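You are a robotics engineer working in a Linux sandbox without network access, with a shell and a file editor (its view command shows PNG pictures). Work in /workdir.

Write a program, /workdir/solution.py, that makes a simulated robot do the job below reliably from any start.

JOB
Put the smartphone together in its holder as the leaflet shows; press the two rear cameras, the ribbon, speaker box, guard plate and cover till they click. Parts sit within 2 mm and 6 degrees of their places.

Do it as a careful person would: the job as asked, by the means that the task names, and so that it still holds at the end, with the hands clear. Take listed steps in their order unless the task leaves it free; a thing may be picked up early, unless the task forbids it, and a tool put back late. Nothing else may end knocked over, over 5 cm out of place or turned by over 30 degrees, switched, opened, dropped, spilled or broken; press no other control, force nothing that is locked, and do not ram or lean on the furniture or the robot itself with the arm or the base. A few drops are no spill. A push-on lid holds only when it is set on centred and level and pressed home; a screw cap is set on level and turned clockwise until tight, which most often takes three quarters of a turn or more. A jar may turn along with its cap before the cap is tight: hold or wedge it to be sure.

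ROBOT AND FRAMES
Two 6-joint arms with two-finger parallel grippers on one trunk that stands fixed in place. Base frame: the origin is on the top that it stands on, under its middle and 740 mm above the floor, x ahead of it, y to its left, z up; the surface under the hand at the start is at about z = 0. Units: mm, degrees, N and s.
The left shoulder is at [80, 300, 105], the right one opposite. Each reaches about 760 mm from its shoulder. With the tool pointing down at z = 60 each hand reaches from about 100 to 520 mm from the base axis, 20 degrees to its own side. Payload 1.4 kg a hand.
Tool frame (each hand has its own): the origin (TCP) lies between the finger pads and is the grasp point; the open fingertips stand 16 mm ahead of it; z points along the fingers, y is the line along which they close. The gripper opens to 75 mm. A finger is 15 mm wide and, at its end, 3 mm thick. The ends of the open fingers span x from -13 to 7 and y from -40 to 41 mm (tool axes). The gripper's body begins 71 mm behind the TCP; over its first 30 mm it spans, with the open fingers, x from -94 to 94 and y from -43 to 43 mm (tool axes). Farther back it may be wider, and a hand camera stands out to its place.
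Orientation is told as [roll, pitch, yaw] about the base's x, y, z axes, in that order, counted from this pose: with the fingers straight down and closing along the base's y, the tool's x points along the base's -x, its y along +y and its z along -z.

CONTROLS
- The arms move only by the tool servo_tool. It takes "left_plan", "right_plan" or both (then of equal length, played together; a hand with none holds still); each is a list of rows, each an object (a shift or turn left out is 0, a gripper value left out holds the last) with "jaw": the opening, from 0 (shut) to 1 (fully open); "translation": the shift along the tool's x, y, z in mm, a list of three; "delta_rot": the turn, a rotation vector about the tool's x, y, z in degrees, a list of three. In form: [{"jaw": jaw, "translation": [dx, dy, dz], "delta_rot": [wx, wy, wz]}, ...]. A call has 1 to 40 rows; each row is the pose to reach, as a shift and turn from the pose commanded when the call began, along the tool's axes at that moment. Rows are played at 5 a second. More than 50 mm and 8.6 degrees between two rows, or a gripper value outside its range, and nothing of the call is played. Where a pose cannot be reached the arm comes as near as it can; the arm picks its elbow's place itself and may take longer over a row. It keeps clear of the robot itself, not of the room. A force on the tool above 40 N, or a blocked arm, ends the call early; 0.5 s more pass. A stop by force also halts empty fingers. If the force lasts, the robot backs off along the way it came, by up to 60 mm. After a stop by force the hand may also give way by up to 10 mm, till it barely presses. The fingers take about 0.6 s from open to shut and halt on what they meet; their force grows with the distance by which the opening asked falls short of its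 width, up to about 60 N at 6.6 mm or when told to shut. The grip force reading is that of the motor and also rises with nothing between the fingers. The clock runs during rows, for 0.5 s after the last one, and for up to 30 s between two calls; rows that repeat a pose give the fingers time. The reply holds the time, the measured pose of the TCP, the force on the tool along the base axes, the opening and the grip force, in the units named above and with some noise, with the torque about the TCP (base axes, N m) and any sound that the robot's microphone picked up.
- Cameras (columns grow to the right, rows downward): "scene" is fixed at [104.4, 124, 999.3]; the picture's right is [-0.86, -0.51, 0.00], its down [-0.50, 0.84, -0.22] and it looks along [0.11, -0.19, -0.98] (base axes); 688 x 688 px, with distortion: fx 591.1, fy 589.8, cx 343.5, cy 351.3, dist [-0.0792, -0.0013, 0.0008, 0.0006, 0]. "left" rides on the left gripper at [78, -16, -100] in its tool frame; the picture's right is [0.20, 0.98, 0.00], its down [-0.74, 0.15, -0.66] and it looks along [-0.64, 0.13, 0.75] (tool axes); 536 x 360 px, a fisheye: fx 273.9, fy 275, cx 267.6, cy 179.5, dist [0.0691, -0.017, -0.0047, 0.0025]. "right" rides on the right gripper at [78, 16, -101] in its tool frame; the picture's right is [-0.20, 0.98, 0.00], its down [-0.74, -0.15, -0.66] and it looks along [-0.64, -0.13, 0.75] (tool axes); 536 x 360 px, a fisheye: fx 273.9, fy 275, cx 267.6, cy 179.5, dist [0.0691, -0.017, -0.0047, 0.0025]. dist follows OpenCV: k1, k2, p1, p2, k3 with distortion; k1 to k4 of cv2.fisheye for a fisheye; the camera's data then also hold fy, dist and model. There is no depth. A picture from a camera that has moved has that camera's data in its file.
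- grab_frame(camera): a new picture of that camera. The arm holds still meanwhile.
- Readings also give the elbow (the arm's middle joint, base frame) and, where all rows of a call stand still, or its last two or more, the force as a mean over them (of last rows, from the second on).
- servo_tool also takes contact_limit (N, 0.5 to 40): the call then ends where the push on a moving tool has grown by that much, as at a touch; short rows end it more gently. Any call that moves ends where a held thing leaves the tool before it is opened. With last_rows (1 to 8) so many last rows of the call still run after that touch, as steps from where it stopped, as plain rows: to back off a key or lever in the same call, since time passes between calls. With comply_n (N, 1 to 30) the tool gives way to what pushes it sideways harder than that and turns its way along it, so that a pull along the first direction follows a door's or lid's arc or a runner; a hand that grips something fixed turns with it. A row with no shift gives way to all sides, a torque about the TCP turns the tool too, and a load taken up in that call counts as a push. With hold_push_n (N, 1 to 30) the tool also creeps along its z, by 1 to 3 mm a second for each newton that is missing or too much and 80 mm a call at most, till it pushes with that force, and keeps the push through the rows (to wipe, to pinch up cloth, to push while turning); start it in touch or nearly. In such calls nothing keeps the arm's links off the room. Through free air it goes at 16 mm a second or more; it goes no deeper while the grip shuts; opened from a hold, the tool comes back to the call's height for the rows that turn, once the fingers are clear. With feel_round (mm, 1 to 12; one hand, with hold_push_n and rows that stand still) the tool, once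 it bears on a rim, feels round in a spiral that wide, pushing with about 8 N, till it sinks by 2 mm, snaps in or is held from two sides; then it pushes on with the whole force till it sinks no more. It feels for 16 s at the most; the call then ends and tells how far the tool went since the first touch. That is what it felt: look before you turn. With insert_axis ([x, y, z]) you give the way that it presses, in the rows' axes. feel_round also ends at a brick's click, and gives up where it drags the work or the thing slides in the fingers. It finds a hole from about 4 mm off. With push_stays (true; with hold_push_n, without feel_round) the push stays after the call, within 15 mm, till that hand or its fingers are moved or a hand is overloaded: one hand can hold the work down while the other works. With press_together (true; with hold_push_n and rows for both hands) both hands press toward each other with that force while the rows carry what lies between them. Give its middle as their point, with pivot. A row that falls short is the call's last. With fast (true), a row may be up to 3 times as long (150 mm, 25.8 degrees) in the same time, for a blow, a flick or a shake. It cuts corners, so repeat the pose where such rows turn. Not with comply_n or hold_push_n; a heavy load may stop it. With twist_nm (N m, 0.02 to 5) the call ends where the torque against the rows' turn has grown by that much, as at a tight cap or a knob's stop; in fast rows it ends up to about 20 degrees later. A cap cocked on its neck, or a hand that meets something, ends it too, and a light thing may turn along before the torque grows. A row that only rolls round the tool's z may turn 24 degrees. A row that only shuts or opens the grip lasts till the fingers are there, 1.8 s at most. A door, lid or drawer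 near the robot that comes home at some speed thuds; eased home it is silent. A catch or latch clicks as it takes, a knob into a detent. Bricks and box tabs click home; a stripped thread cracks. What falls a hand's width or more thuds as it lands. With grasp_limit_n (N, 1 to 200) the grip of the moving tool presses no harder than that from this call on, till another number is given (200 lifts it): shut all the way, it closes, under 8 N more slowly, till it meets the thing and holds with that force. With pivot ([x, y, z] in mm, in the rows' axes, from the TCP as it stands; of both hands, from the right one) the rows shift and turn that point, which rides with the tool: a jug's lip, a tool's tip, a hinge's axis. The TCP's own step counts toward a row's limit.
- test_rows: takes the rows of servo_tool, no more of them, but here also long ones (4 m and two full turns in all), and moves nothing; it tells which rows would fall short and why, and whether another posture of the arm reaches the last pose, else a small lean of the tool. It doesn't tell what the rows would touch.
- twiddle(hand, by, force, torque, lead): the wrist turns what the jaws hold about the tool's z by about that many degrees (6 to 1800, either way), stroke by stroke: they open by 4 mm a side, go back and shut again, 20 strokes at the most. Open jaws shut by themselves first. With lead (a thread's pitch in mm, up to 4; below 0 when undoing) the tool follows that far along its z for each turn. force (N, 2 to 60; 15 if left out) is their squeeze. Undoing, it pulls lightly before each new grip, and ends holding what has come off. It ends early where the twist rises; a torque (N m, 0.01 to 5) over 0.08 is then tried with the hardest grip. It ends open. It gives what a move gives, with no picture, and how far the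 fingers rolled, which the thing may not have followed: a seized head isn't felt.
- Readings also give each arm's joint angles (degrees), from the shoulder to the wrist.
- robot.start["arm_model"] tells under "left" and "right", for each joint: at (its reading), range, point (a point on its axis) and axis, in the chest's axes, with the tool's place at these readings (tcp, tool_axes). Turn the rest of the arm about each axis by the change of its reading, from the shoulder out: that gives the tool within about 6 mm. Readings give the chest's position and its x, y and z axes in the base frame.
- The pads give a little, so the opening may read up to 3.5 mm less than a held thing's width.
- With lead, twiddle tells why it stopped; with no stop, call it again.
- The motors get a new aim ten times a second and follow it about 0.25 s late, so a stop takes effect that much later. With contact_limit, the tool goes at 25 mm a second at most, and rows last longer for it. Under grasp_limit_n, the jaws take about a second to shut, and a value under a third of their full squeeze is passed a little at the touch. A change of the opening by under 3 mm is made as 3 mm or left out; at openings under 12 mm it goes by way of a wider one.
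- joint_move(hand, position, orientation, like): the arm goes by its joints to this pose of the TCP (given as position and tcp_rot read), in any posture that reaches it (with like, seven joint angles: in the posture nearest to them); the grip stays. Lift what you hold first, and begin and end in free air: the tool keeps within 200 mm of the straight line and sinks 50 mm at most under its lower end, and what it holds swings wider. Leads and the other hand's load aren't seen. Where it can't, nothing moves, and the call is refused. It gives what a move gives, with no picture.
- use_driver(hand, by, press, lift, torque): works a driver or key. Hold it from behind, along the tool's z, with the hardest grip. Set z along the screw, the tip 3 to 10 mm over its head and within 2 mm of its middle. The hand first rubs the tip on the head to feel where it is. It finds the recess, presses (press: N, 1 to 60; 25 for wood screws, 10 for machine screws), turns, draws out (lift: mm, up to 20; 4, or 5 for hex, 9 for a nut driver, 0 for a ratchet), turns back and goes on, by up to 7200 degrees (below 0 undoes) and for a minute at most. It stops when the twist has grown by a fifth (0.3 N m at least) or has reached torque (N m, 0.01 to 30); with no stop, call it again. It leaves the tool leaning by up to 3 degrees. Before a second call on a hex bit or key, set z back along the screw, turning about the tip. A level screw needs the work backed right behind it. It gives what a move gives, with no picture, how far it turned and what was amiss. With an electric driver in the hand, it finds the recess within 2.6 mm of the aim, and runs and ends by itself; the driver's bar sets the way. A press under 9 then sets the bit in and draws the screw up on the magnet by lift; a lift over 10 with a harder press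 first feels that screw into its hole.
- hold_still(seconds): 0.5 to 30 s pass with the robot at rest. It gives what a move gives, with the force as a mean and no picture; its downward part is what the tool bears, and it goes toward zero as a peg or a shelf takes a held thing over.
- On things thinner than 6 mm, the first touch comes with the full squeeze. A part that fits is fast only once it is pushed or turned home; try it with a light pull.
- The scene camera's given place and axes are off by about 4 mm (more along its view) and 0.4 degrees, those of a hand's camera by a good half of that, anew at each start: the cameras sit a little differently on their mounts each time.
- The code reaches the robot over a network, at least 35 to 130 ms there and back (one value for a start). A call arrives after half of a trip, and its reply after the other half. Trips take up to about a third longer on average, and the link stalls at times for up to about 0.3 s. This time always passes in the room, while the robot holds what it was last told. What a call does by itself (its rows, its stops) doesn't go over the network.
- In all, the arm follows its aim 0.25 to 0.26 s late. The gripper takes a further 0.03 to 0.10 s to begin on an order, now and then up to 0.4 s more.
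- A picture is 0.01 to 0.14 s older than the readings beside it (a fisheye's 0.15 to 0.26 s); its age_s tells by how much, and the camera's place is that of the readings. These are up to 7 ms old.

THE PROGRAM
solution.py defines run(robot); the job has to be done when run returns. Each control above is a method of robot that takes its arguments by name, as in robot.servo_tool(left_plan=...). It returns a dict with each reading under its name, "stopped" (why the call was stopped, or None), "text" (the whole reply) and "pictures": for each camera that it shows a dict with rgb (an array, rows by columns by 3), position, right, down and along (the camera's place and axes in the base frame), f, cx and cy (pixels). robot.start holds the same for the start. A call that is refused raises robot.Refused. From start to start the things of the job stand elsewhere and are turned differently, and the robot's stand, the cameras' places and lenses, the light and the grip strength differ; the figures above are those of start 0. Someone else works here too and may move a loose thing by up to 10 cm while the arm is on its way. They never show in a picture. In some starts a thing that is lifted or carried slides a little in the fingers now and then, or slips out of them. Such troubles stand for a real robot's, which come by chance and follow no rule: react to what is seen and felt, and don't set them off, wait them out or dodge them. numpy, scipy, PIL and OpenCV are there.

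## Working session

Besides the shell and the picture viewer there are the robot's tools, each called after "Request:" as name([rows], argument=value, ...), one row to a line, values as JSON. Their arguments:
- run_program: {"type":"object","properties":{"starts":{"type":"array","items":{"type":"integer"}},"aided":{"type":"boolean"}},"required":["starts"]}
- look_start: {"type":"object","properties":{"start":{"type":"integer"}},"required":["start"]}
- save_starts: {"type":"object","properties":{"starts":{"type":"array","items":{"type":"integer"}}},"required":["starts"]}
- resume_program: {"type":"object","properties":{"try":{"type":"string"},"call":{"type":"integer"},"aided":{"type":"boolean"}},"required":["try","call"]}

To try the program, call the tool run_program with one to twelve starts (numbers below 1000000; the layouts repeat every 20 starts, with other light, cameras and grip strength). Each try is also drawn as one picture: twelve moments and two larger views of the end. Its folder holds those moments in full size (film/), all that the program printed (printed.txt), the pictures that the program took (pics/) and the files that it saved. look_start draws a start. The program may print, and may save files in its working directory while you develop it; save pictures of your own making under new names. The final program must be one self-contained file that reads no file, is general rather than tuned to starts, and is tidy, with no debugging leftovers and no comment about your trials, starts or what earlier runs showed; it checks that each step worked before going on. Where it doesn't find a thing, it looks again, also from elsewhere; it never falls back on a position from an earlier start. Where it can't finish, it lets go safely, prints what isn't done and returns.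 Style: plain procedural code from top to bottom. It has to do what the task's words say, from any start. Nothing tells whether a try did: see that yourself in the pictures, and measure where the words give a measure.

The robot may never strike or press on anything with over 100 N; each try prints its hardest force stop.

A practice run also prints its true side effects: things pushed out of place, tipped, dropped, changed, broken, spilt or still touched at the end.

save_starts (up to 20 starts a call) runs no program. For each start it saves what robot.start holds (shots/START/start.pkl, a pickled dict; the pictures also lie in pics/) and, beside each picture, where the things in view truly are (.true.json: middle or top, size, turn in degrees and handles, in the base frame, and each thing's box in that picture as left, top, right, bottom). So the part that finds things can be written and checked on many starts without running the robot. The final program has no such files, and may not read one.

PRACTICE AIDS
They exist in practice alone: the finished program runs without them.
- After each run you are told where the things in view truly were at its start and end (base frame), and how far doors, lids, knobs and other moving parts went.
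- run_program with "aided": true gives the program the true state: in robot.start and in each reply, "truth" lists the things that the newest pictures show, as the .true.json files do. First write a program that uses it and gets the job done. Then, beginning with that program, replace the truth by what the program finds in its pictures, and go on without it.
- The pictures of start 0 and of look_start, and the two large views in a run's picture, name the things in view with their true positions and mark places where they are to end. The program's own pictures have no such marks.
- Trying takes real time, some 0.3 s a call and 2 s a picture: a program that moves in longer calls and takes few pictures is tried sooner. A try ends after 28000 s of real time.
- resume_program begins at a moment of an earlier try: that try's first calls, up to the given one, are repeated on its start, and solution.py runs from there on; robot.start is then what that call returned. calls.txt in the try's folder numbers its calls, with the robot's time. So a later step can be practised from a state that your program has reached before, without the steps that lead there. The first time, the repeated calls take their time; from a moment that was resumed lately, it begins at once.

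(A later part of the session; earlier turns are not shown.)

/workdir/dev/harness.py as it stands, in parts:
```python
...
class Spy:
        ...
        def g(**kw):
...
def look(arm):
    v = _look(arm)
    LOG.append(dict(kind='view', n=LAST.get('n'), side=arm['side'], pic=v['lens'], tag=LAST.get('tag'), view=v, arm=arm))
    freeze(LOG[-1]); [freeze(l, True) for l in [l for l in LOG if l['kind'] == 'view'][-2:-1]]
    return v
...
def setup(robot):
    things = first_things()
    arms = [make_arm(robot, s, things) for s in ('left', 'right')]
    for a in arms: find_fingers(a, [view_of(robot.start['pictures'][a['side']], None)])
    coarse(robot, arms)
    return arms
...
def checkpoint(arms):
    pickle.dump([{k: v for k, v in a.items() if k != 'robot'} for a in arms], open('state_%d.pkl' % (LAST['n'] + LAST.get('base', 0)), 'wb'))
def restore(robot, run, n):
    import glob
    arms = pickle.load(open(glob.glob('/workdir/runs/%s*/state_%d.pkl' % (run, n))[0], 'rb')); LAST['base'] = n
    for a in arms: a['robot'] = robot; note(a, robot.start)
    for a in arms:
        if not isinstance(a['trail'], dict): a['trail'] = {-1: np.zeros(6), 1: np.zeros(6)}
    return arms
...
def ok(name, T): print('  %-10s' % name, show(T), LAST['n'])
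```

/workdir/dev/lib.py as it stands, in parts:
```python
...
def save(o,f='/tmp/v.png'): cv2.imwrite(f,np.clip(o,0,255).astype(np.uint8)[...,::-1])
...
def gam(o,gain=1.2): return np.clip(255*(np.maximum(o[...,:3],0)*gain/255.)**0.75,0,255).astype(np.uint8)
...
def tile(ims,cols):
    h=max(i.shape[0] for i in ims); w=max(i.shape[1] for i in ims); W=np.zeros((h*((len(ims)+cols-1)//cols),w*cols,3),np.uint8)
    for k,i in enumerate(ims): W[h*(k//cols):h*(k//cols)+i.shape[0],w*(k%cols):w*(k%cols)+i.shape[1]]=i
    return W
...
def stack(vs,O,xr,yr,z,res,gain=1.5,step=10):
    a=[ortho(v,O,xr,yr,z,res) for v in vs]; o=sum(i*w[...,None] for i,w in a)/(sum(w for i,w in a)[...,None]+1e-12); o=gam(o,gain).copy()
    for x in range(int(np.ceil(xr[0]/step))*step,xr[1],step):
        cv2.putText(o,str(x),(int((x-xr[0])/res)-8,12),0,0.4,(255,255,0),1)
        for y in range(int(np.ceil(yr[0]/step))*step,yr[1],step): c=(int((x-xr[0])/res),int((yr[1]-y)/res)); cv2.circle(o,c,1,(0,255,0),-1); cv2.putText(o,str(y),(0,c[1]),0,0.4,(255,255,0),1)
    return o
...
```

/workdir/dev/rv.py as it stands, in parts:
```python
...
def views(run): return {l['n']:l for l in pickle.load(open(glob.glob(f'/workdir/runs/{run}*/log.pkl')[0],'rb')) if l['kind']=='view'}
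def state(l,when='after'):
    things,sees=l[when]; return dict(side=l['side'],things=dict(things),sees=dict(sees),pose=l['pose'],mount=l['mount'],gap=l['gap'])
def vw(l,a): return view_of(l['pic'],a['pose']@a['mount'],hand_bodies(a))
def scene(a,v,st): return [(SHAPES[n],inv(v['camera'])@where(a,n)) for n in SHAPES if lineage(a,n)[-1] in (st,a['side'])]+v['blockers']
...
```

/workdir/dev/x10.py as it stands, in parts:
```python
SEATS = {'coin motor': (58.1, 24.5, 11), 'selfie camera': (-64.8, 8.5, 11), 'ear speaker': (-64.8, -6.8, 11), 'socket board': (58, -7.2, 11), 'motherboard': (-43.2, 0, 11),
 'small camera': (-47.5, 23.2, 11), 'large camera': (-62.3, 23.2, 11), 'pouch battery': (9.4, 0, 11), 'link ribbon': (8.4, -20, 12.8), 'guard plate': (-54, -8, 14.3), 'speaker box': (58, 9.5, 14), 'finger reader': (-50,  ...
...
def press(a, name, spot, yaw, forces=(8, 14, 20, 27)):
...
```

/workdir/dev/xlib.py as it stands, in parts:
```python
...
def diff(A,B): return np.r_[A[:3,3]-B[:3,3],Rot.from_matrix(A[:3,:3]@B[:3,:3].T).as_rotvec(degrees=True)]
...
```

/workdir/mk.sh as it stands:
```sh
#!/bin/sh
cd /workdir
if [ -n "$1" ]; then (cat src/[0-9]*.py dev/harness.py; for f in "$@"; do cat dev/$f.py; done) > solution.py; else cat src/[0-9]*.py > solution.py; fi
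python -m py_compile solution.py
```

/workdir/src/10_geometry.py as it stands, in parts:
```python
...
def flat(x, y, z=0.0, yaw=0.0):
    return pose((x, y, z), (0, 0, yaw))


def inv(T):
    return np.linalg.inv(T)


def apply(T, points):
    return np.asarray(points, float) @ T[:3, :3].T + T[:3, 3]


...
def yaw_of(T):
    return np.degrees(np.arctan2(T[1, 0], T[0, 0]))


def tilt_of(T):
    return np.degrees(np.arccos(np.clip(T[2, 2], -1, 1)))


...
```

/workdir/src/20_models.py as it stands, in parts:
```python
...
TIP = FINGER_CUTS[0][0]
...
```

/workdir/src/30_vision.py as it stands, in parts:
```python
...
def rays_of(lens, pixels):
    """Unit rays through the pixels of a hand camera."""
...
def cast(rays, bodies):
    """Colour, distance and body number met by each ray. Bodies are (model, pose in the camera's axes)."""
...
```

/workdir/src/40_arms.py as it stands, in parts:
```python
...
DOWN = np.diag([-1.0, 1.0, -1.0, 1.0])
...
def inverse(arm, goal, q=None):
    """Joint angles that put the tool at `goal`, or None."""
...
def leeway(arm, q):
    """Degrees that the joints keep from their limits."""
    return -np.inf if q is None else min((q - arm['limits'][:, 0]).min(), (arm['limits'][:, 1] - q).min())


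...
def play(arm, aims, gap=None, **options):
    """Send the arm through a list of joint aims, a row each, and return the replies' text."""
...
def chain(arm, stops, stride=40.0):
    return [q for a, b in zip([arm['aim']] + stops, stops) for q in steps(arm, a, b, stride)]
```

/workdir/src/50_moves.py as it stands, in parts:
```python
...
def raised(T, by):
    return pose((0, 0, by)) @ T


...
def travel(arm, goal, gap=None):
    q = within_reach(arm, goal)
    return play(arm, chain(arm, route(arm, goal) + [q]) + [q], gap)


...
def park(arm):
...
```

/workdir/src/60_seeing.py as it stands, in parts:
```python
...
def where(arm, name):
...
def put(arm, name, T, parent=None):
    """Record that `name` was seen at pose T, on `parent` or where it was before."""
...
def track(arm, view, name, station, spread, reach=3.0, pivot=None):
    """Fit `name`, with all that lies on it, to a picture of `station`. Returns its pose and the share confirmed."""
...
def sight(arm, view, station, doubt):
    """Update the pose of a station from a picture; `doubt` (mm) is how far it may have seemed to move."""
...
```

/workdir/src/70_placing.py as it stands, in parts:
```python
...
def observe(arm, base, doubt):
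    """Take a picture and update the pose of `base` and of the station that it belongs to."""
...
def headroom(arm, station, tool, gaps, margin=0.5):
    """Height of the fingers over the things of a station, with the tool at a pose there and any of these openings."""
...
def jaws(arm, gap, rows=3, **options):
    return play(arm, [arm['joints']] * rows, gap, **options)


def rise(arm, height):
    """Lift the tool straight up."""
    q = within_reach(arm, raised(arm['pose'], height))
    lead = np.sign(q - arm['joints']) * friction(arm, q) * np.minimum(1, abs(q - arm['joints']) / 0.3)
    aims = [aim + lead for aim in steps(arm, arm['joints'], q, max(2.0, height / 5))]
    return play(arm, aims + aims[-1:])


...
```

View /tmp/v1.png

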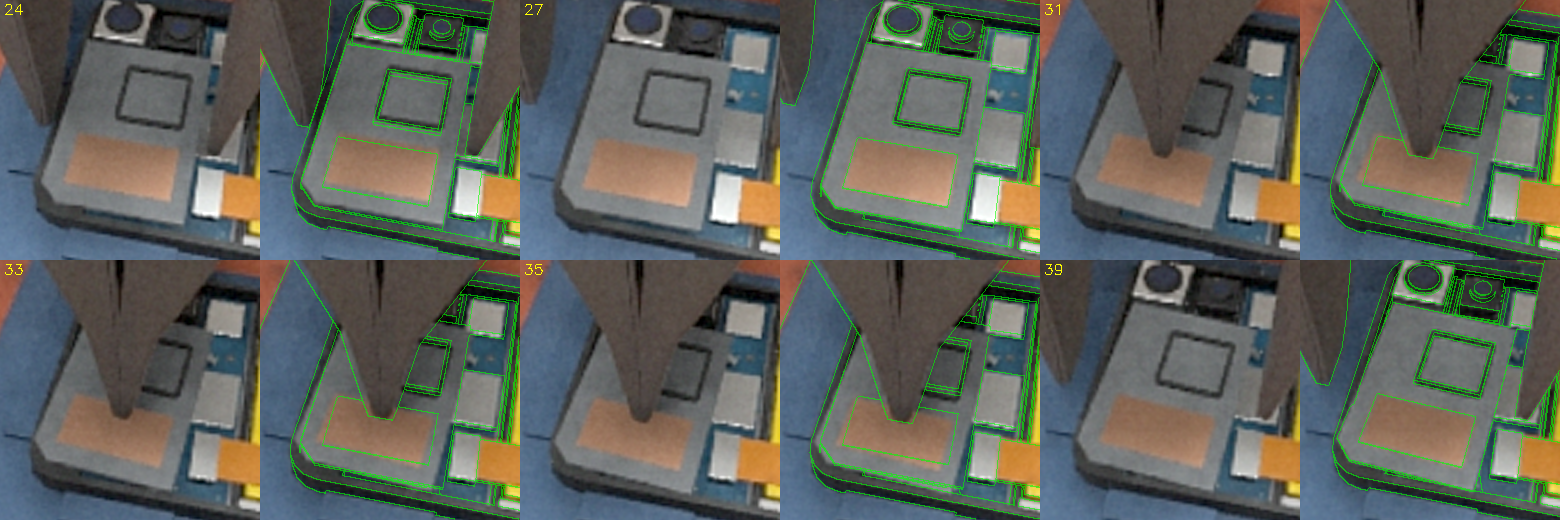

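View /tmp/v.png

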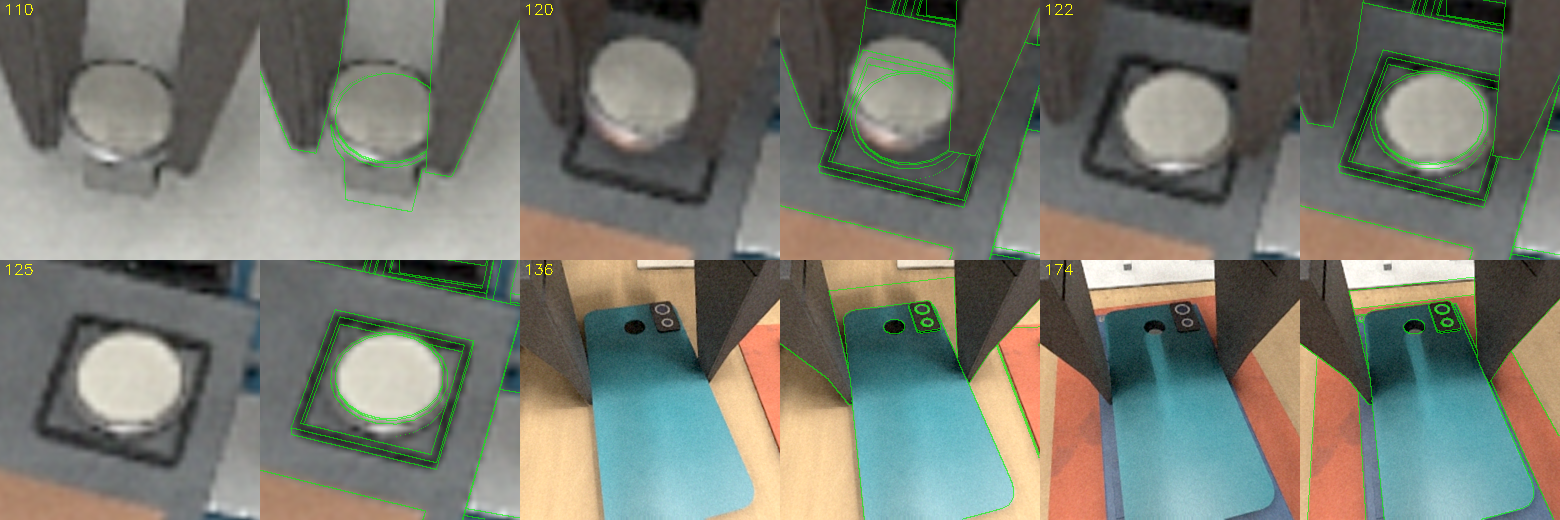

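```bash
cd /workdir
ls runs/018_start0; cat > dev/e17.py <<'E'
SEATS['rear cover'] = (0, 0, 11.5)
def experiment(robot):
    import glob
    L, R = arms = restore(robot, '018', 635)
    a, name = R, 'rear cover'; seat = flat(*SEATS[name]); LAST['tag'] = name
    jaws(a, 75, 4); a['things'][name] = ('frame', seat); v = observe(a, 'frame', 2)
    T, sh = track(a, v, name, 'holder', (1, 1, 1.5, 3, 3, 3), 6); ok('after %.2f' % sh, inv(where(a, 'frame') @ seat) @ T)
    rise(a, 20); v = observe(a, 'frame', 4)
    T, sh = track(a, v, name, 'holder', (1, 1, 1.5, 3, 3, 3), 6); put(a, name, T); ok('final %.2f' % sh, inv(where(a, 'frame') @ seat) @ T)
    press(a, name, (0, 0, 6.6), 180, (8, 14, 20, 26, 32)); park(a); checkpoint(arms)
E
./mk.sh x10 e17
```

```text
calls.txt
film
film.png
log.pkl
pics
printed.txt
solution.py
state_587.pkl
state_635.pkl
```

Request:
resume_program(try="018_start0", call=635)

```text
start 0: the program ran to its end; ended at 804 s after 19 calls; force stops 0; side effects: none; picture: runs/019_start0/film.png
truly, at the start (base frame, mm): ear speaker middle [290.0, 238.0, 13.0], turned -92.0 degrees; selfie camera middle [287.0, 183.0, 13.0], turned -92.0 degrees; coin motor middle [391.0, -366.0, 13.0], turned -90.0 degrees; motherboard middle [375.0, 221.0, 12.0], turned -92.0 degrees; socket board middle [306.0, -273.0, 13.0], turned -90.0 degrees; pouch battery middle [391.0, -282.0, 13.0], turned -90.0 degrees; finger reader middle [285.0, 128.0, 12.0], turned -92.0 degrees; large camera middle [224.0, 225.0, 15.0], turned -92.0 degrees; small camera middle [221.0, 150.0, 14.0], turned -92.0 degrees; link ribbon middle [236.0, -315.0, 10.0], turned -90.0 degrees; speaker box middle [306.0, -353.0, 12.0], turned -90.0 degrees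; guard plate middle [369.0, 141.0, 12.0], turned -92.0 degrees; rear cover middle [433.0, -97.0, 4.0], turned 99.0 degrees; large parts rest middle [321.0, -315.0, 6.0], turned -90.0 degrees; green slim plug middle [395.0, 406.0, 4.0], turned -90.0 degrees; small parts rest middle [302.0, 182.0, 6.0], turned -92.0 degrees
truly, at the end (base frame, mm): finger reader middle [293.0, 9.0, 17.0], turned -90.0 degrees; guard plate middle [285.0, 14.0, 16.0], turned -94.0 degrees; rear cover middle [293.0, -40.0, 16.0], turned -90.0 degrees; green dock lead middle [290.0, 425.0, 2.0]; yellow dock lead middle [290.0, 514.0, 2.0]; large parts rest middle [322.0, -315.0, 6.0], turned -90.0 degrees; green slim plug middle [395.0, 406.0, 4.0], turned -90.0 degrees; green wide plug middle [394.0, 446.0, 4.0], turned -90.0 degrees; yellow round plug middle [397.0, 494.0, 5.0], turned -90.0 degrees; yellow wide plug middle [394.0, 534.0, 4.0], turned -90.0 degrees; black dock lead middle [290.0, 601.0, 2.0]; small parts rest middle [302.0, 182.0, 6.0], turned -92.0 degrees; black slim plug middle [395.0, 582.0, 4.0], turned -90.0 degrees; smartphone leaflet middle [614.0, -161.0, 133.0], turned -95.0 degrees
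  after 0.75 [ 0.94 -0.21  0.7  -0.16  0.22  0.1 ] 2
  final 0.85 [ 0.52 -0.15  0.97 -0.82 -0.09  0.01] 4
  touch [-0.18 -0.87  0.69  0.06 -0.37  0.11]
  press 8 F [ 0.18 -0.33 10.39] [-0.15 -0.88  0.95  0.12 -0.37  0.11] 10
  press 14 F [ 0.03  0.45 16.77] [-0.15 -0.91  1.11  0.21 -0.32  0.12] 12
   [13] heard: snap
  press 20 F [-1.   -0.89 21.75] [-0.05 -0.83  2.12  0.28  0.01  0.05] 14
  pressed 0.85 [-0.54 -0.01  0.16 -0.64 -0.36 -0.12] 18
real s 161 cpu 2 calls 19 sim 803.5
```

View /workdir/runs/019_start0/film.png

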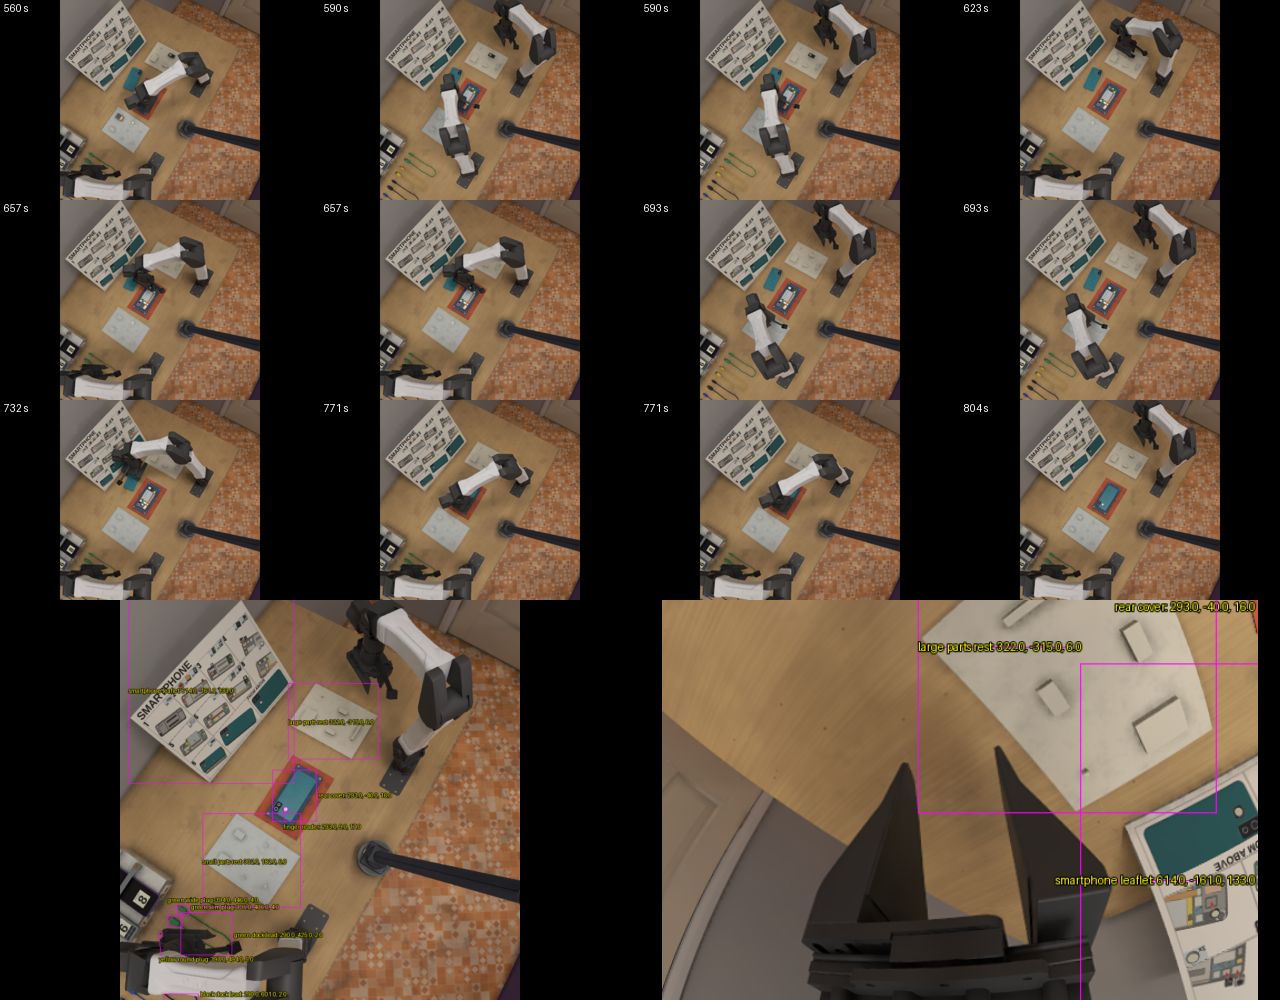

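```bash
cd /workdir; python - <<'E'
import cv2
im=cv2.imread('start0/pics/000_right.png'); print(im.shape)
E
ls runs/008_start0 runs/008_start0/pics | head -30; cat dev/e6.py | head -60; ls pics shots | head -40
```

```text
(360, 536, 3)
runs/008_start0:
calls.txt
film
film.png
log.pkl
pics
printed.txt
solution.py

runs/008_start0/pics:
000_left.json
000_left.png
000_right.json
000_right.png
000_scene.json
000_scene.png
005_left.json
005_left.png
008_left.json
008_left.png
011_left.json
011_left.png
014_left.json
014_left.png
016_left.json
016_left.png
019_left.json
019_left.png
022_left.json
022_left.png
def experiment(robot):
    arms = setup(robot); rng = np.random.default_rng(0)
    for a in arms: park(a)
    for a in arms:
        for st, pts in (('holder', [(-60, 0), (60, 0)]), ('small rest', [(0, -15), (-40, 70), (35, -80)]), ('large rest', [(52, 70), (0, -85)])):
            if np.linalg.norm(a['sees'][st][:2, 3] - a['points'][0, :2]) > 470: continue
            first = True
            for p in pts:
                for yaw, z in ((90, 75), (90, 42), (0, 42), (180, 42)):
                    S = a['sees'][st]; g = flat(*apply(S, (*p, 0))[:2], z + apply(S, (*p, 0))[2], yaw_of(S) + yaw) @ DOWN
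                    if leeway(a, inverse(a, g)) < 5 or (z > 70 and not first) or (z < 70 and first): continue
                    settle(a, g); v = look(a); t = time.time(); sh = sight(a, v, st, 12 if first else 5); first = False
                    S2 = a['sees'][st]; tip = apply(a['pose'], (0, 0, TIP))
                    print(a['side'][0], st[:5], p, yaw, z, 'sh %.2f' % sh, 'S', S2[:3, 3].round(0), 'tilt', turn_of(S2 @ flat(0, 0, 0, -yaw_of(S2)))[:2].round(1), 'yaw %.1f' % yaw_of(S2), 'dtip', (apply(inv(S2), tip) - apply(inv(S), tip)).round(1), 'miss', a['missed'].round(1))
        park(a)
pics:

shots:
0
1
10
11
12
13
14
15
16
17
18
19
2
3
4
5
6
7
8
9
```

```bash
cd /workdir
cat > dev/x18.py <<'E'
def survey(a, st, pts, yaws=(90, 0, 180, -90), z=42):
    first = True
    for yaw in yaws:
        for p in pts:
            S = a['sees'][st]; g = flat(*apply(S, (*p, 0))[:2], z + apply(S, (*p, 0))[2], yaw_of(S) + yaw) @ DOWN
            if leeway(a, inverse(a, g)) < 5 or np.linalg.norm((g @ a['mount'])[:2, 3] - a['points'][0, :2]) < 120 or np.linalg.norm(g[:2, 3] - a['points'][0, :2]) < 170: continue
            if first: travel(a, raised(g, 25), 75); sight(a, look(a), st, 12); first = False; S = a['sees'][st]; g = flat(*apply(S, (*p, 0))[:2], z + apply(S, (*p, 0))[2], yaw_of(S) + yaw) @ DOWN
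            q = inverse(a, g)
            if leeway(a, q) < 2: continue
            play(a, chain(a, [q]) + [q] * 2, 75); LAST['tag'] = st; v = look(a); sh = sight(a, v, st, 8)
            if st == 'holder': put(a, 'frame', track(a, v, 'frame', st, (0.15, 0.15, 0.01, 0.01, 0.01, 0.15))[0])
            print(st[:5], yaw, p, '%.2f' % sh, end='; ')
        print()
E
cat > dev/e18.py <<'E'
def experiment(robot):
    L, R = arms = setup(robot)
    park(R); survey(L, 'small rest', [(-45, 70), (40, 70), (40, 10), (-40, 10), (-40, -50), (45, -50), (40, -110), (-40, -110), (100, -15), (-100, -15)])
    survey(L, 'holder', [(-60, 15), (0, 15), (60, 15), (60, -45), (0, -45), (-60, -45), (-110, 0)]); park(L)
    survey(R, 'large rest', [(-35, 70), (50, 70), (40, 0), (-40, 0), (-30, -70), (30, -70), (100, 30), (-90, 30)])
    survey(R, 'holder', [(-60, 15), (0, 15), (60, 15), (60, -45), (0, -45), (-60, -45), (110, 0)])
    survey(R, 'rear cover', [(-50, 0), (20, 0)]); park(R)
E
./mk.sh x18 e18
```

```text
(no output)
```

Request:
run_program(starts=[0])

```text
start 0: the program ran to its end; ended at 185 s after 171 calls; force stops 0; side effects: none; picture: runs/020_start0/film.png
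truly, at the start (base frame, mm): ear speaker middle [290.0, 238.0, 13.0], turned -92.0 degrees; selfie camera middle [287.0, 183.0, 13.0], turned -92.0 degrees; coin motor middle [391.0, -366.0, 13.0], turned -90.0 degrees; motherboard middle [375.0, 221.0, 12.0], turned -92.0 degrees; socket board middle [306.0, -273.0, 13.0], turned -90.0 degrees; pouch battery middle [391.0, -282.0, 13.0], turned -90.0 degrees; finger reader middle [285.0, 128.0, 12.0], turned -92.0 degrees; large camera middle [224.0, 225.0, 15.0], turned -92.0 degrees; small camera middle [221.0, 150.0, 14.0], turned -92.0 degrees; link ribbon middle [236.0, -315.0, 10.0], turned -90.0 degrees; speaker box middle [306.0, -353.0, 12.0], turned -90.0 degrees; guard plate middle [369.0, 141.0, 12.0], turned -92.0 degrees; rear cover middle [433.0, -97.0, 4.0], turned 99.0 degrees; large parts rest middle [321.0, -315.0, 6.0], turned -90.0 degrees; green slim plug middle [395.0, 406.0, 4.0], turned -90.0 degrees; small parts rest middle [302.0, 182.0, 6.0], turned -92.0 degrees
truly, at the end (base frame, mm): ear speaker middle [290.0, 238.0, 13.0], turned -92.0 degrees; selfie camera middle [287.0, 183.0, 13.0], turned -92.0 degrees; coin motor middle [391.0, -366.0, 13.0], turned -90.0 degrees; motherboard middle [375.0, 221.0, 12.0], turned -92.0 degrees; socket board middle [306.0, -273.0, 13.0], turned -90.0 degrees; pouch battery middle [391.0, -282.0, 13.0], turned -90.0 degrees; finger reader middle [285.0, 128.0, 12.0], turned -92.0 degrees; large camera middle [224.0, 225.0, 15.0], turned -92.0 degrees; small camera middle [221.0, 150.0, 14.0], turned -92.0 degrees; link ribbon middle [236.0, -315.0, 10.0], turned -90.0 degrees; speaker box middle [306.0, -353.0, 12.0], turned -90.0 degrees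; guard plate middle [369.0, 141.0, 12.0], turned -92.0 degrees; rear cover middle [433.0, -97.0, 4.0], turned 99.0 degrees; green dock lead middle [290.0, 425.0, 2.0]; large parts rest middle [321.0, -315.0, 6.0], turned -90.0 degrees; green slim plug middle [395.0, 406.0, 4.0], turned -90.0 degrees
small 90 (-45, 70) 0.90; small 90 (40, 70) 0.92; small 90 (40, 10) 0.86; small 90 (-40, 10) 0.88; small 90 (-40, -50) 0.76; small 90 (45, -50) 0.82; small 90 (40, -110) 0.82; small 90 (100, -15) 0.85; small 90 (-100, -15) 0.83; 
small 0 (-45, 70) 0.85; small 0 (40, 70) 0.82; small 0 (40, 10) 0.78; small 0 (-40, 10) 0.85; small 0 (-40, -50) 0.82; small 0 (45, -50) 0.79; small 0 (40, -110) 0.78; small 0 (100, -15) 0.93; small 0 (-100, -15) 0.93; 
small 180 (-45, 70) 0.86; small 180 (40, 70) 0.83; small 180 (40, 10) 0.89; small 180 (-40, 10) 0.79; small 180 (-40, -50) 0.78; small 180 (-100, -15) 0.77; 

holde 90 (-60, 15) 0.93; holde 90 (0, 15) 0.95; holde 90 (60, -45) 0.94; holde 90 (0, -45) 0.95; holde 90 (-60, -45) 0.87; holde 90 (-110, 0) 0.93; 
holde 0 (-60, 15) 0.87; holde 0 (0, 15) 0.89; holde 0 (60, -45) 0.92; holde 0 (0, -45) 0.89; holde 0 (-60, -45) 0.91; holde 0 (-110, 0) 0.89; 

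holde -90 (60, -45) 0.95; 
large 90 (-35, 70) 0.88; large 90 (50, 70) 0.88; large 90 (40, 0) 0.87; large 90 (-40, 0) 0.80; large 90 (100, 30) 0.76; large 90 (-90, 30) 0.75; 
large 0 (-35, 70) 0.80; large 0 (50, 70) 0.77; large 0 (40, 0) 0.83; large 0 (-40, 0) 0.84; large 0 (-30, -70) 0.74; large 0 (30, -70) 0.72; large 0 (100, 30) 0.83; large 0 (-90, 30) 0.79; 
large 180 (-35, 70) 0.68; large 180 (50, 70) 0.78; large 180 (40, 0) 0.83; large 180 (-40, 0) 0.63; large 180 (-30, -70) 0.71; large 180 (30, -70) 0.83; large 180 (100, 30) 0.82; large 180 (-90, 30) 0.80; 

holde 90 (-60, 15) 0.92; holde 90 (0, 15) 0.69; holde 90 (60, 15) 0.10; holde 90 (60, -45) 0.22; holde 90 (0, -45) 0.81; holde 90 (-60, -45) 0.73; holde 90 (110, 0) 0.79; 

holde 180 (-60, 15) 0.78; holde 180 (0, 15) 0.85; holde 180 (60, 15) 0.75; holde 180 (60, -45) 0.82; holde 180 (0, -45) 0.77; holde 180 (-60, -45) 0.76; holde 180 (110, 0) 0.86; 


rear  0 (-50, 0) 0.90; rear  0 (20, 0) 0.90; 
rear  180 (-50, 0) 0.87; rear  180 (20, 0) 0.81; 
rear  -90 (-50, 0) 0.93; rear  -90 (20, 0) 0.94; 
real s 157 cpu 18 calls 171 sim 184.8
```

```bash
cd /workdir; cat > dev/e19.py <<'E'
def experiment(robot):
    L, R = arms = restore(robot, *FROM)
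    if FROM[1] == 587: survey(L, 'small rest', [(-45, 70), (40, 70), (40, -40), (-40, -40)], (90, 0))
    survey(L, 'holder', [(-60, 15), (0, 15), (60, 15), (60, -45), (-60, -45), (-110, 0), (-60, 50)], z=46); park(L)
    if FROM[1] == 587: survey(R, 'large rest', [(-35, 70), (50, 70), (40, -30), (-40, -30)], (90, 180))
    survey(R, 'holder', [(-60, 15), (0, 15), (60, 15), (60, -45), (-60, -45), (110, 0)], z=46); park(R)
FROM = ('018', 587)
E
./mk.sh x18 e19; python - <<'E'
import sys; sys.path.insert(0,'/workdir/dev')
from rv import *
V=views('020'); ks=[n for n in V if V[n]['side']=='right' and V[n]['tag']=='holder']; print(ks)
ims=[]
for n in ks[:6]:
    l=V[n]; a=state(l); v=vw(l,a); im=gam(v['image']).copy(); c=cast(rays_of(v['lens'],np.stack(np.meshgrid(np.arange(536),np.arange(360)),-1).astype(float)),scene(a,v,'holder'))[0]
    e=(abs(np.diff(c,axis=0,append=c[-1:])).sum(2)+abs(np.diff(c,axis=1,append=c[:,-1:])).sum(2))>12; im[e]=im[e]*0.5+np.array([0,255,0])*0.5; ims.append(im)
save(tile(ims,3))
E
```

```text
[82, 130, 132, 134, 136, 138, 140, 142, 144, 146, 148, 150, 152, 154, 156, 158]
```

View /tmp/v.png

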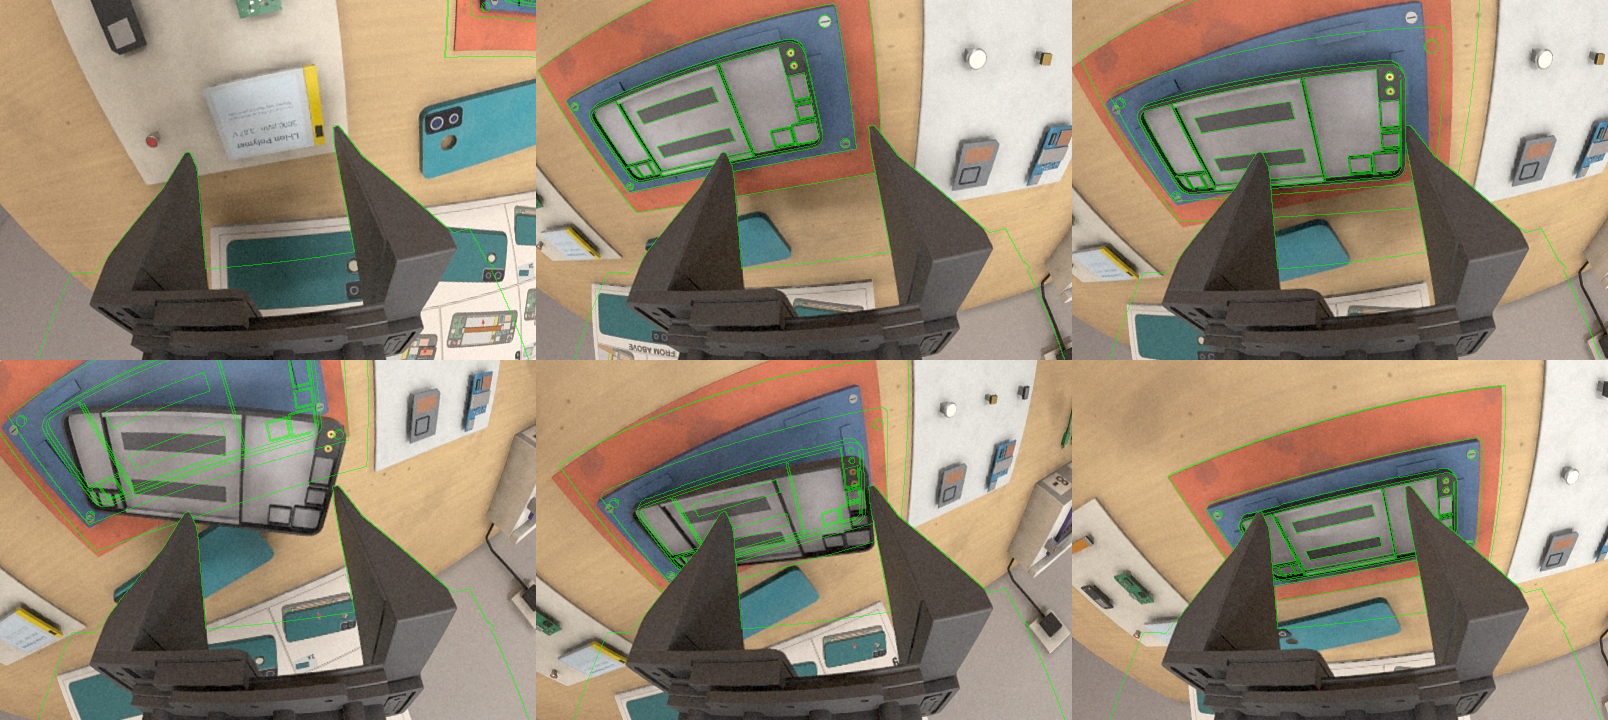

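Request:
resume_program(try="018_start0", call=587)

```text
start 0: the program ran to its end; ended at 828 s after 90 calls; force stops 0; side effects: none; picture: runs/021_start0/film.png
truly, at the start (base frame, mm): ear speaker middle [290.0, 238.0, 13.0], turned -92.0 degrees; selfie camera middle [287.0, 183.0, 13.0], turned -92.0 degrees; coin motor middle [391.0, -366.0, 13.0], turned -90.0 degrees; motherboard middle [375.0, 221.0, 12.0], turned -92.0 degrees; socket board middle [306.0, -273.0, 13.0], turned -90.0 degrees; pouch battery middle [391.0, -282.0, 13.0], turned -90.0 degrees; finger reader middle [285.0, 128.0, 12.0], turned -92.0 degrees; large camera middle [224.0, 225.0, 15.0], turned -92.0 degrees; small camera middle [221.0, 150.0, 14.0], turned -92.0 degrees; link ribbon middle [236.0, -315.0, 10.0], turned -90.0 degrees; speaker box middle [306.0, -353.0, 12.0], turned -90.0 degrees; guard plate middle [369.0, 141.0, 12.0], turned -92.0 degrees; rear cover middle [433.0, -97.0, 4.0], turned 99.0 degrees; large parts rest middle [321.0, -315.0, 6.0], turned -90.0 degrees; green slim plug middle [395.0, 406.0, 4.0], turned -90.0 degrees; small parts rest middle [302.0, 182.0, 6.0], turned -92.0 degrees
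truly, at the end (base frame, mm): motherboard middle [292.0, 3.0, 13.0], turned -90.0 degrees; socket board middle [285.0, -98.0, 13.0], turned -90.0 degrees; pouch battery middle [293.0, -50.0, 13.0], turned -90.0 degrees; finger reader middle [275.0, -48.0, 18.0], turned 63.0 degrees; large camera middle [316.0, 22.0, 15.0], turned -91.0 degrees; small camera middle [316.0, 7.0, 15.0], turned -89.0 degrees; link ribbon middle [273.0, -49.0, 15.0], turned -88.0 degrees; speaker box middle [302.0, -98.0, 16.0], turned -89.0 degrees; guard plate middle [285.0, 14.0, 16.0], turned -94.0 degrees; rear cover middle [433.0, -97.0, 4.0], turned 99.0 degrees; green dock lead middle [290.0, 425.0, 2.0]; large parts rest middle [322.0, -315.0, 6.0], turned -90.0 degrees; green slim plug middle [395.0, 406.0, 4.0], turned -90.0 degrees; green wide plug middle [394.0, 446.0, 4.0], turned -90.0 degrees; yellow round plug middle [397.0, 494.0, 5.0], turned -90.0 degrees; black dock lead middle [290.0, 601.0, 2.0]
small 90 (-45, 70) 0.85; small 90 (40, 70) 0.83; small 90 (40, -40) 0.95; small 90 (-40, -40) 0.87; 
small 0 (-45, 70) 0.94; small 0 (40, 70) 0.94; small 0 (40, -40) 0.86; small 0 (-40, -40) 0.92; 
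holde 90 (-60, 15) 0.72; holde 90 (0, 15) 0.78; holde 90 (60, -45) 0.80; holde 90 (-60, -45) 0.67; holde 90 (-110, 0) 0.68; holde 90 (-60, 50) 0.66; 
holde 0 (-60, 15) 0.66; holde 0 (0, 15) 0.61; holde 0 (-60, -45) 0.73; holde 0 (-110, 0) 0.70; holde 0 (-60, 50) 0.66; 

holde -90 (60, -45) 0.67; 
large 90 (-35, 70) 0.78; large 90 (50, 70) 0.74; large 90 (40, -30) 0.90; large 90 (-40, -30) 0.78; 
large 180 (-35, 70) 0.82; large 180 (50, 70) 0.89; large 180 (40, -30) 0.93; large 180 (-40, -30) 0.84; 
holde 90 (-60, 15) 0.73; holde 90 (0, 15) 0.74; holde 90 (60, 15) 0.75; holde 90 (60, -45) 0.75; holde 90 (-60, -45) 0.73; holde 90 (110, 0) 0.74; 

holde 180 (-60, 15) 0.72; holde 180 (0, 15) 0.72; holde 180 (60, 15) 0.71; holde 180 (60, -45) 0.75; holde 180 (-60, -45) 0.71; holde 180 (110, 0) 0.82; 

real s 178 cpu 12 calls 90 sim 828.2
```

```bash
cd /workdir; python - <<'E'
import sys; sys.path.insert(0,'/workdir/dev')
from rv import *
for run in ('020','021'):
  V=views(run)
  for n,l in V.items():
    if l['tag']!='holder' or 'after' not in l: continue
    a=state(l); tip=apply(inv(a['sees']['holder'])@l['pose'],(0,0,TIP)); b=state(l,'before'); tb=apply(inv(b['sees']['holder'])@l['pose'],(0,0,TIP))
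    print(run,n,l['side'][0],'tip',tip.round(1),'believed',tb.round(1),'lag',(l['aim']-l['joints']).round(1),'tilt %.1f'%tilt_of(a['sees']['holder']))
E
```

```text
020 55 l tip [-60.8  16.9  35. ] believed [-57.6  17.4  34.5] lag [ 0.3  0.4  1.1 -0.9  0.4 -0.5] tilt 2.0
020 57 l tip [ 2.  14.6 33. ] believed [ 0.5 14.8 32.4] lag [ 0.1  1.3 -1.   0.5  0.4  0.8] tilt 1.7
020 59 l tip [ 59.1 -47.1  34. ] believed [ 61.1 -46.5  33.4] lag [-0.1  1.8 -1.6  1.   0.4  0.6] tilt 2.0
020 61 l tip [  0.1 -47.9  22.8] believed [  0.7 -48.   24.4] lag [-0.2 -0.6  0.3 -0.6  0.3 -0.6] tilt 2.2
020 63 l tip [-58.4 -47.6  22.5] believed [-58.9 -47.1  24.1] lag [-0.2 -0.9  0.4 -0.6  0.2 -0.6] tilt 2.1
020 65 l tip [-106.9    0.7   20. ] believed [-109.5   -0.2   21.1] lag [ 0.1 -1.4  0.4 -0.3  0.  -0.7] tilt 1.8
020 67 l tip [-63.2  16.3  33.5] believed [-61.3  16.4  31.3] lag [ 0.4  1.2 -0.7  0.3  0.1 -0.7] tilt 1.7
020 69 l tip [ 1.3 13.6 30.6] believed [ 0.8 14.5 29.1] lag [-0.   1.3 -1.7  1.2  0.2  0.3] tilt 1.7
020 71 l tip [ 61.4 -45.9  33.4] believed [ 62.  -45.1  33. ] lag [-0.   1.5 -1.3  0.8  0.3  0.6] tilt 1.9
020 73 l tip [ -1.  -47.7  19.7] believed [  0.5 -47.1  21.2] lag [-0.2 -1.3  0.6 -0.5  0.1 -0.6] tilt 2.5
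020 75 l tip [-58.5 -47.5  21.1] believed [-58.9 -47.8  23.1] lag [-0.3 -1.2  0.6 -0.7  0.1 -0.7] tilt 2.1
020 77 l tip [-106.6    0.1   23.8] believed [-108.4   -0.7   25. ] lag [-0.1 -1.4  1.3 -1.1  0.  -0.8] tilt 1.8
020 79 l tip [ 55.9 -42.1  36.5] believed [ 60.  -42.1  34.5] lag [ 0.4  1.1 -0.1 -0.1  0.1 -0.5] tilt 2.4
020 82 r tip [240.3  92.8  53.4] believed [240.3  92.8  53.4] lag [-0.1  1.1 -1.3 -0.2  0.5  0.5] tilt 0.0
020 130 r tip [-58.9  15.8  37.2] believed [-59.8  16.8  36.9] lag [ 0.6  1.1  0.5 -0.5  0.6  0.7] tilt 1.4
020 132 r tip [-35.    8.7  14.9] believed [-29.5  15.9  28.2] lag [-1.3 -0.7  1.2  3.3  3.6 -1.9] tilt 7.2
020 134 r tip [-25.5  45.3  47.3] believed [-25.5  45.3  47.3] lag [-2.1  1.4  3.2 12.3  8.9 -4.8] tilt 7.2
020 136 r tip [-24.7 -19.1  43.3] believed [-24.7 -19.1  43.3] lag [-1.5  0.5  3.4 12.6  9.1 -2.2] tilt 7.2
020 138 r tip [  0.5 -40.5  37.8] believed [ -3.  -47.5  29.3] lag [ 0.1  1.1 -0.9  0.5  0.6  0.5] tilt 2.1
020 140 r tip [-60.7 -47.9  30. ] believed [-60.5 -46.3  29.7] lag [ 0.2  0.8 -0.5  0.4  0.5  0.7] tilt 2.1
020 142 r tip [107.3   3.7  19.9] believed [108.    0.5  23.1] lag [ 0.1 -1.6  0.9 -0.4  0.3 -0.6] tilt 2.3
020 144 r tip [-60.6   7.7  31.9] believed [-60.2  12.7  29.5] lag [ 0.1  1.2 -1.2  0.8  0.4 -0.7] tilt 2.1
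020 146 r tip [-0.1 13.8 24.5] believed [-0.8 13.6 24.6] lag [ 0.1 -0.9  0.8 -0.7  0.4 -0.4] tilt 1.8
020 148 r tip [59.8 15.1 24.6] believed [60.4 13.6 25. ] lag [ 0.2 -0.7  0.5 -0.7  0.3 -0.1] tilt 1.8
020 150 r tip [ 62.3 -45.6  26.4] believed [ 61.  -46.8  25.9] lag [ 0.1 -0.3  0.1 -0.5  0.4  0.9] tilt 1.9
020 152 r tip [  0.7 -48.9  30.6] believed [  1.2 -48.   29.8] lag [ 0.   1.5 -1.2  0.4  0.4  0.4] tilt 1.7
020 154 r tip [-60.3 -49.8  29.1] believed [-60.5 -48.3  29.8] lag [-0.2  1.2 -1.   0.6  0.4  0.2] tilt 1.7
020 156 r tip [107.4   1.4  25.5] believed [108.1  -0.9  25.1] lag [-0.1 -1.3  1.  -0.7  0.1 -0.7] tilt 2.3
020 158 r tip [117.4 144.3  57.6] believed [117.4 144.3  57.6] lag [-0.1  1.2 -1.4  1.2  0.  -1. ] tilt 2.3
021 22 l tip [-60.1  15.   39.2] believed [-59.8  16.4  38.6] lag [ 0.3  0.9  0.5 -0.6  0.3  0.7] tilt 1.8
021 24 l tip [ 1.1 15.2 36. ] believed [ 0.5 15.1 34.9] lag [ 0.1  1.4 -1.5  1.1  0.4  0.6] tilt 1.6
021 26 l tip [ 60.7 -46.8  36.7] believed [ 61.6 -45.9  36.7] lag [-0.1  1.3 -0.9  0.6  0.3  0.7] tilt 1.9
021 28 l tip [-59.8 -47.5  21.9] believed [-59.6 -46.8  25. ] lag [-0.1 -1.3  0.3 -0.3  0.2 -0.3] tilt 1.9
021 30 l tip [-107.4    1.3   23.6] believed [-109.3   -0.2   24.7] lag [ 0.1 -1.4  0.3 -0.1  0.1 -0.6] tilt 1.4
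021 32 l tip [-60.7  50.7  36.2] believed [-61.7  50.5  33.9] lag [ 0.3  1.3 -1.4  0.8  0.1 -0.1] tilt 1.5
021 34 l tip [-65.4  14.7  22.7] believed [-63.   15.9  23.6] lag [ 0.5 -1.3  0.2 -0.3  0.2 -0.5] tilt 2.2
021 36 l tip [ 1.  15.4 36.3] believed [ 0.3 16.  33.6] lag [ 0.1  1.  -1.1  0.7  0.2  0.8] tilt 1.7
021 38 l tip [-67.1 -39.9  23.5] believed [-63.6 -40.8  25.6] lag [ 0.8 -1.3  0.4 -0.5 -0.   0.9] tilt 2.1
021 40 l tip [-108.5   -0.3   23.7] believed [-111.2    0.2   25. ] lag [ 0.2 -1.4  0.4 -0.3 -0.1 -0.4] tilt 1.7
021 42 l tip [-56.4  45.8  35.4] believed [-59.9  47.1  33.5] lag [-0.3  1.7 -2.1  1.3 -0.1 -0.5] tilt 1.5
021 44 l tip [ 50.6 -41.6  24.7] believed [ 57.9 -43.5  26.2] lag [ 0.3 -0.7  0.  -0.2  0.  -0.4] tilt 2.8
021 47 r tip [236.7  85.7  57.5] believed [236.7  85.7  57.5] lag [-0.3  0.8 -0.9 -0.5  0.3  0.5] tilt 1.4
021 67 r tip [-61.   11.   42.1] believed [-60.6  13.4  41.4] lag [ 0.1  1.1  0.7 -1.   0.5  0.9] tilt 1.5
021 69 r tip [-1.4 14.3 27.8] believed [-1.8 12.1 28.8] lag [-0.1 -0.8  0.6 -0.7  0.4 -0.8] tilt 1.5
021 71 r tip [57.  13.3 27. ] believed [56.7 12.6 27.1] lag [-0.3 -1.2  0.6 -0.4  0.4 -0.9] tilt 1.4
021 73 r tip [ 61.3 -44.4  30.1] believed [ 59.3 -45.   29.3] lag [ 0.2 -1.1  0.7 -0.5  0.4  0.8] tilt 1.5
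021 75 r tip [-61.2 -49.7  34.8] believed [-59.4 -47.5  34.5] lag [ 0.1  1.2 -1.   0.5  0.5  0.8] tilt 1.8
021 77 r tip [110.3   2.8  27.8] believed [109.9   0.   29.6] lag [ 0.4 -1.2  1.  -0.8  0.3 -0.1] tilt 1.4
021 79 r tip [-62.    7.6  36.3] believed [-60.8  12.5  35. ] lag [ 0.1  1.3 -1.1  0.7  0.5 -0.7] tilt 1.3
021 81 r tip [-0.3 13.8 27.2] believed [-1.4 12.9 27.3] lag [-0.  -1.   0.6 -0.4  0.5 -0.3] tilt 1.1
021 83 r tip [57.8 13.9 28.5] believed [58.3 13.1 28.3] lag [-0.1 -1.   0.7 -0.6  0.3 -0.4] tilt 1.0
021 85 r tip [ 59.7 -43.5  31.3] believed [ 58.  -44.4  30.6] lag [ 0.1 -1.1  1.2 -0.9  0.4  0.8] tilt 1.4
021 87 r tip [-63.2 -49.3  35.5] believed [-61.5 -47.4  35.9] lag [-0.1  1.1 -0.4  0.2  0.5  0.5] tilt 1.4
021 89 r tip [108.6   1.5  29.4] believed [108.   -1.2  29.3] lag [-0.2 -1.1  0.9 -0.6  0.2 -0.6] tilt 1.3
```

```bash
cd /workdir
cat > dev/surv.py <<'E'
import sys; sys.path.insert(0,'/workdir/dev')
from rv import *
def station_views(run,st,keep=lambda n:True):
    out=[]
    for n,l in views(run).items():
        if l['tag']!=st or 'after' not in l or not keep(n): continue
        a=state(l); v=vw(l,a)
        if np.linalg.norm(a['sees'][st][:2,3]-a['pose'][:2,3])>160: continue
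        uv=np.stack(np.meshgrid(np.arange(0,536,2),np.arange(0,360,2)),-1).astype(float)
        free=(cast(rays_of(v['lens'],uv),v['blockers'])[2]<0).astype(np.uint8); free[-35:]=0
        v['free']=cv2.resize(cv2.erode(free,np.ones((5,5))),(536,360))
        out.append(dict(view=v,C=inv(a['sees'][st])@v['camera'],extra=v['blockers'],a=a,n=n,st=st))
    return out
E
python - <<'E'
import sys; sys.path.insert(0,'/workdir/dev')
from surv import *
ims=[]
for st in ('small rest','large rest'):
    vs=station_views('021',st); print(len(vs))
    ims.append(stack(vs,np.eye(4),(-90,90),(-120,120),11,0.25,1.0))
save(tile(ims,2))
E
```

```text
8
8
```

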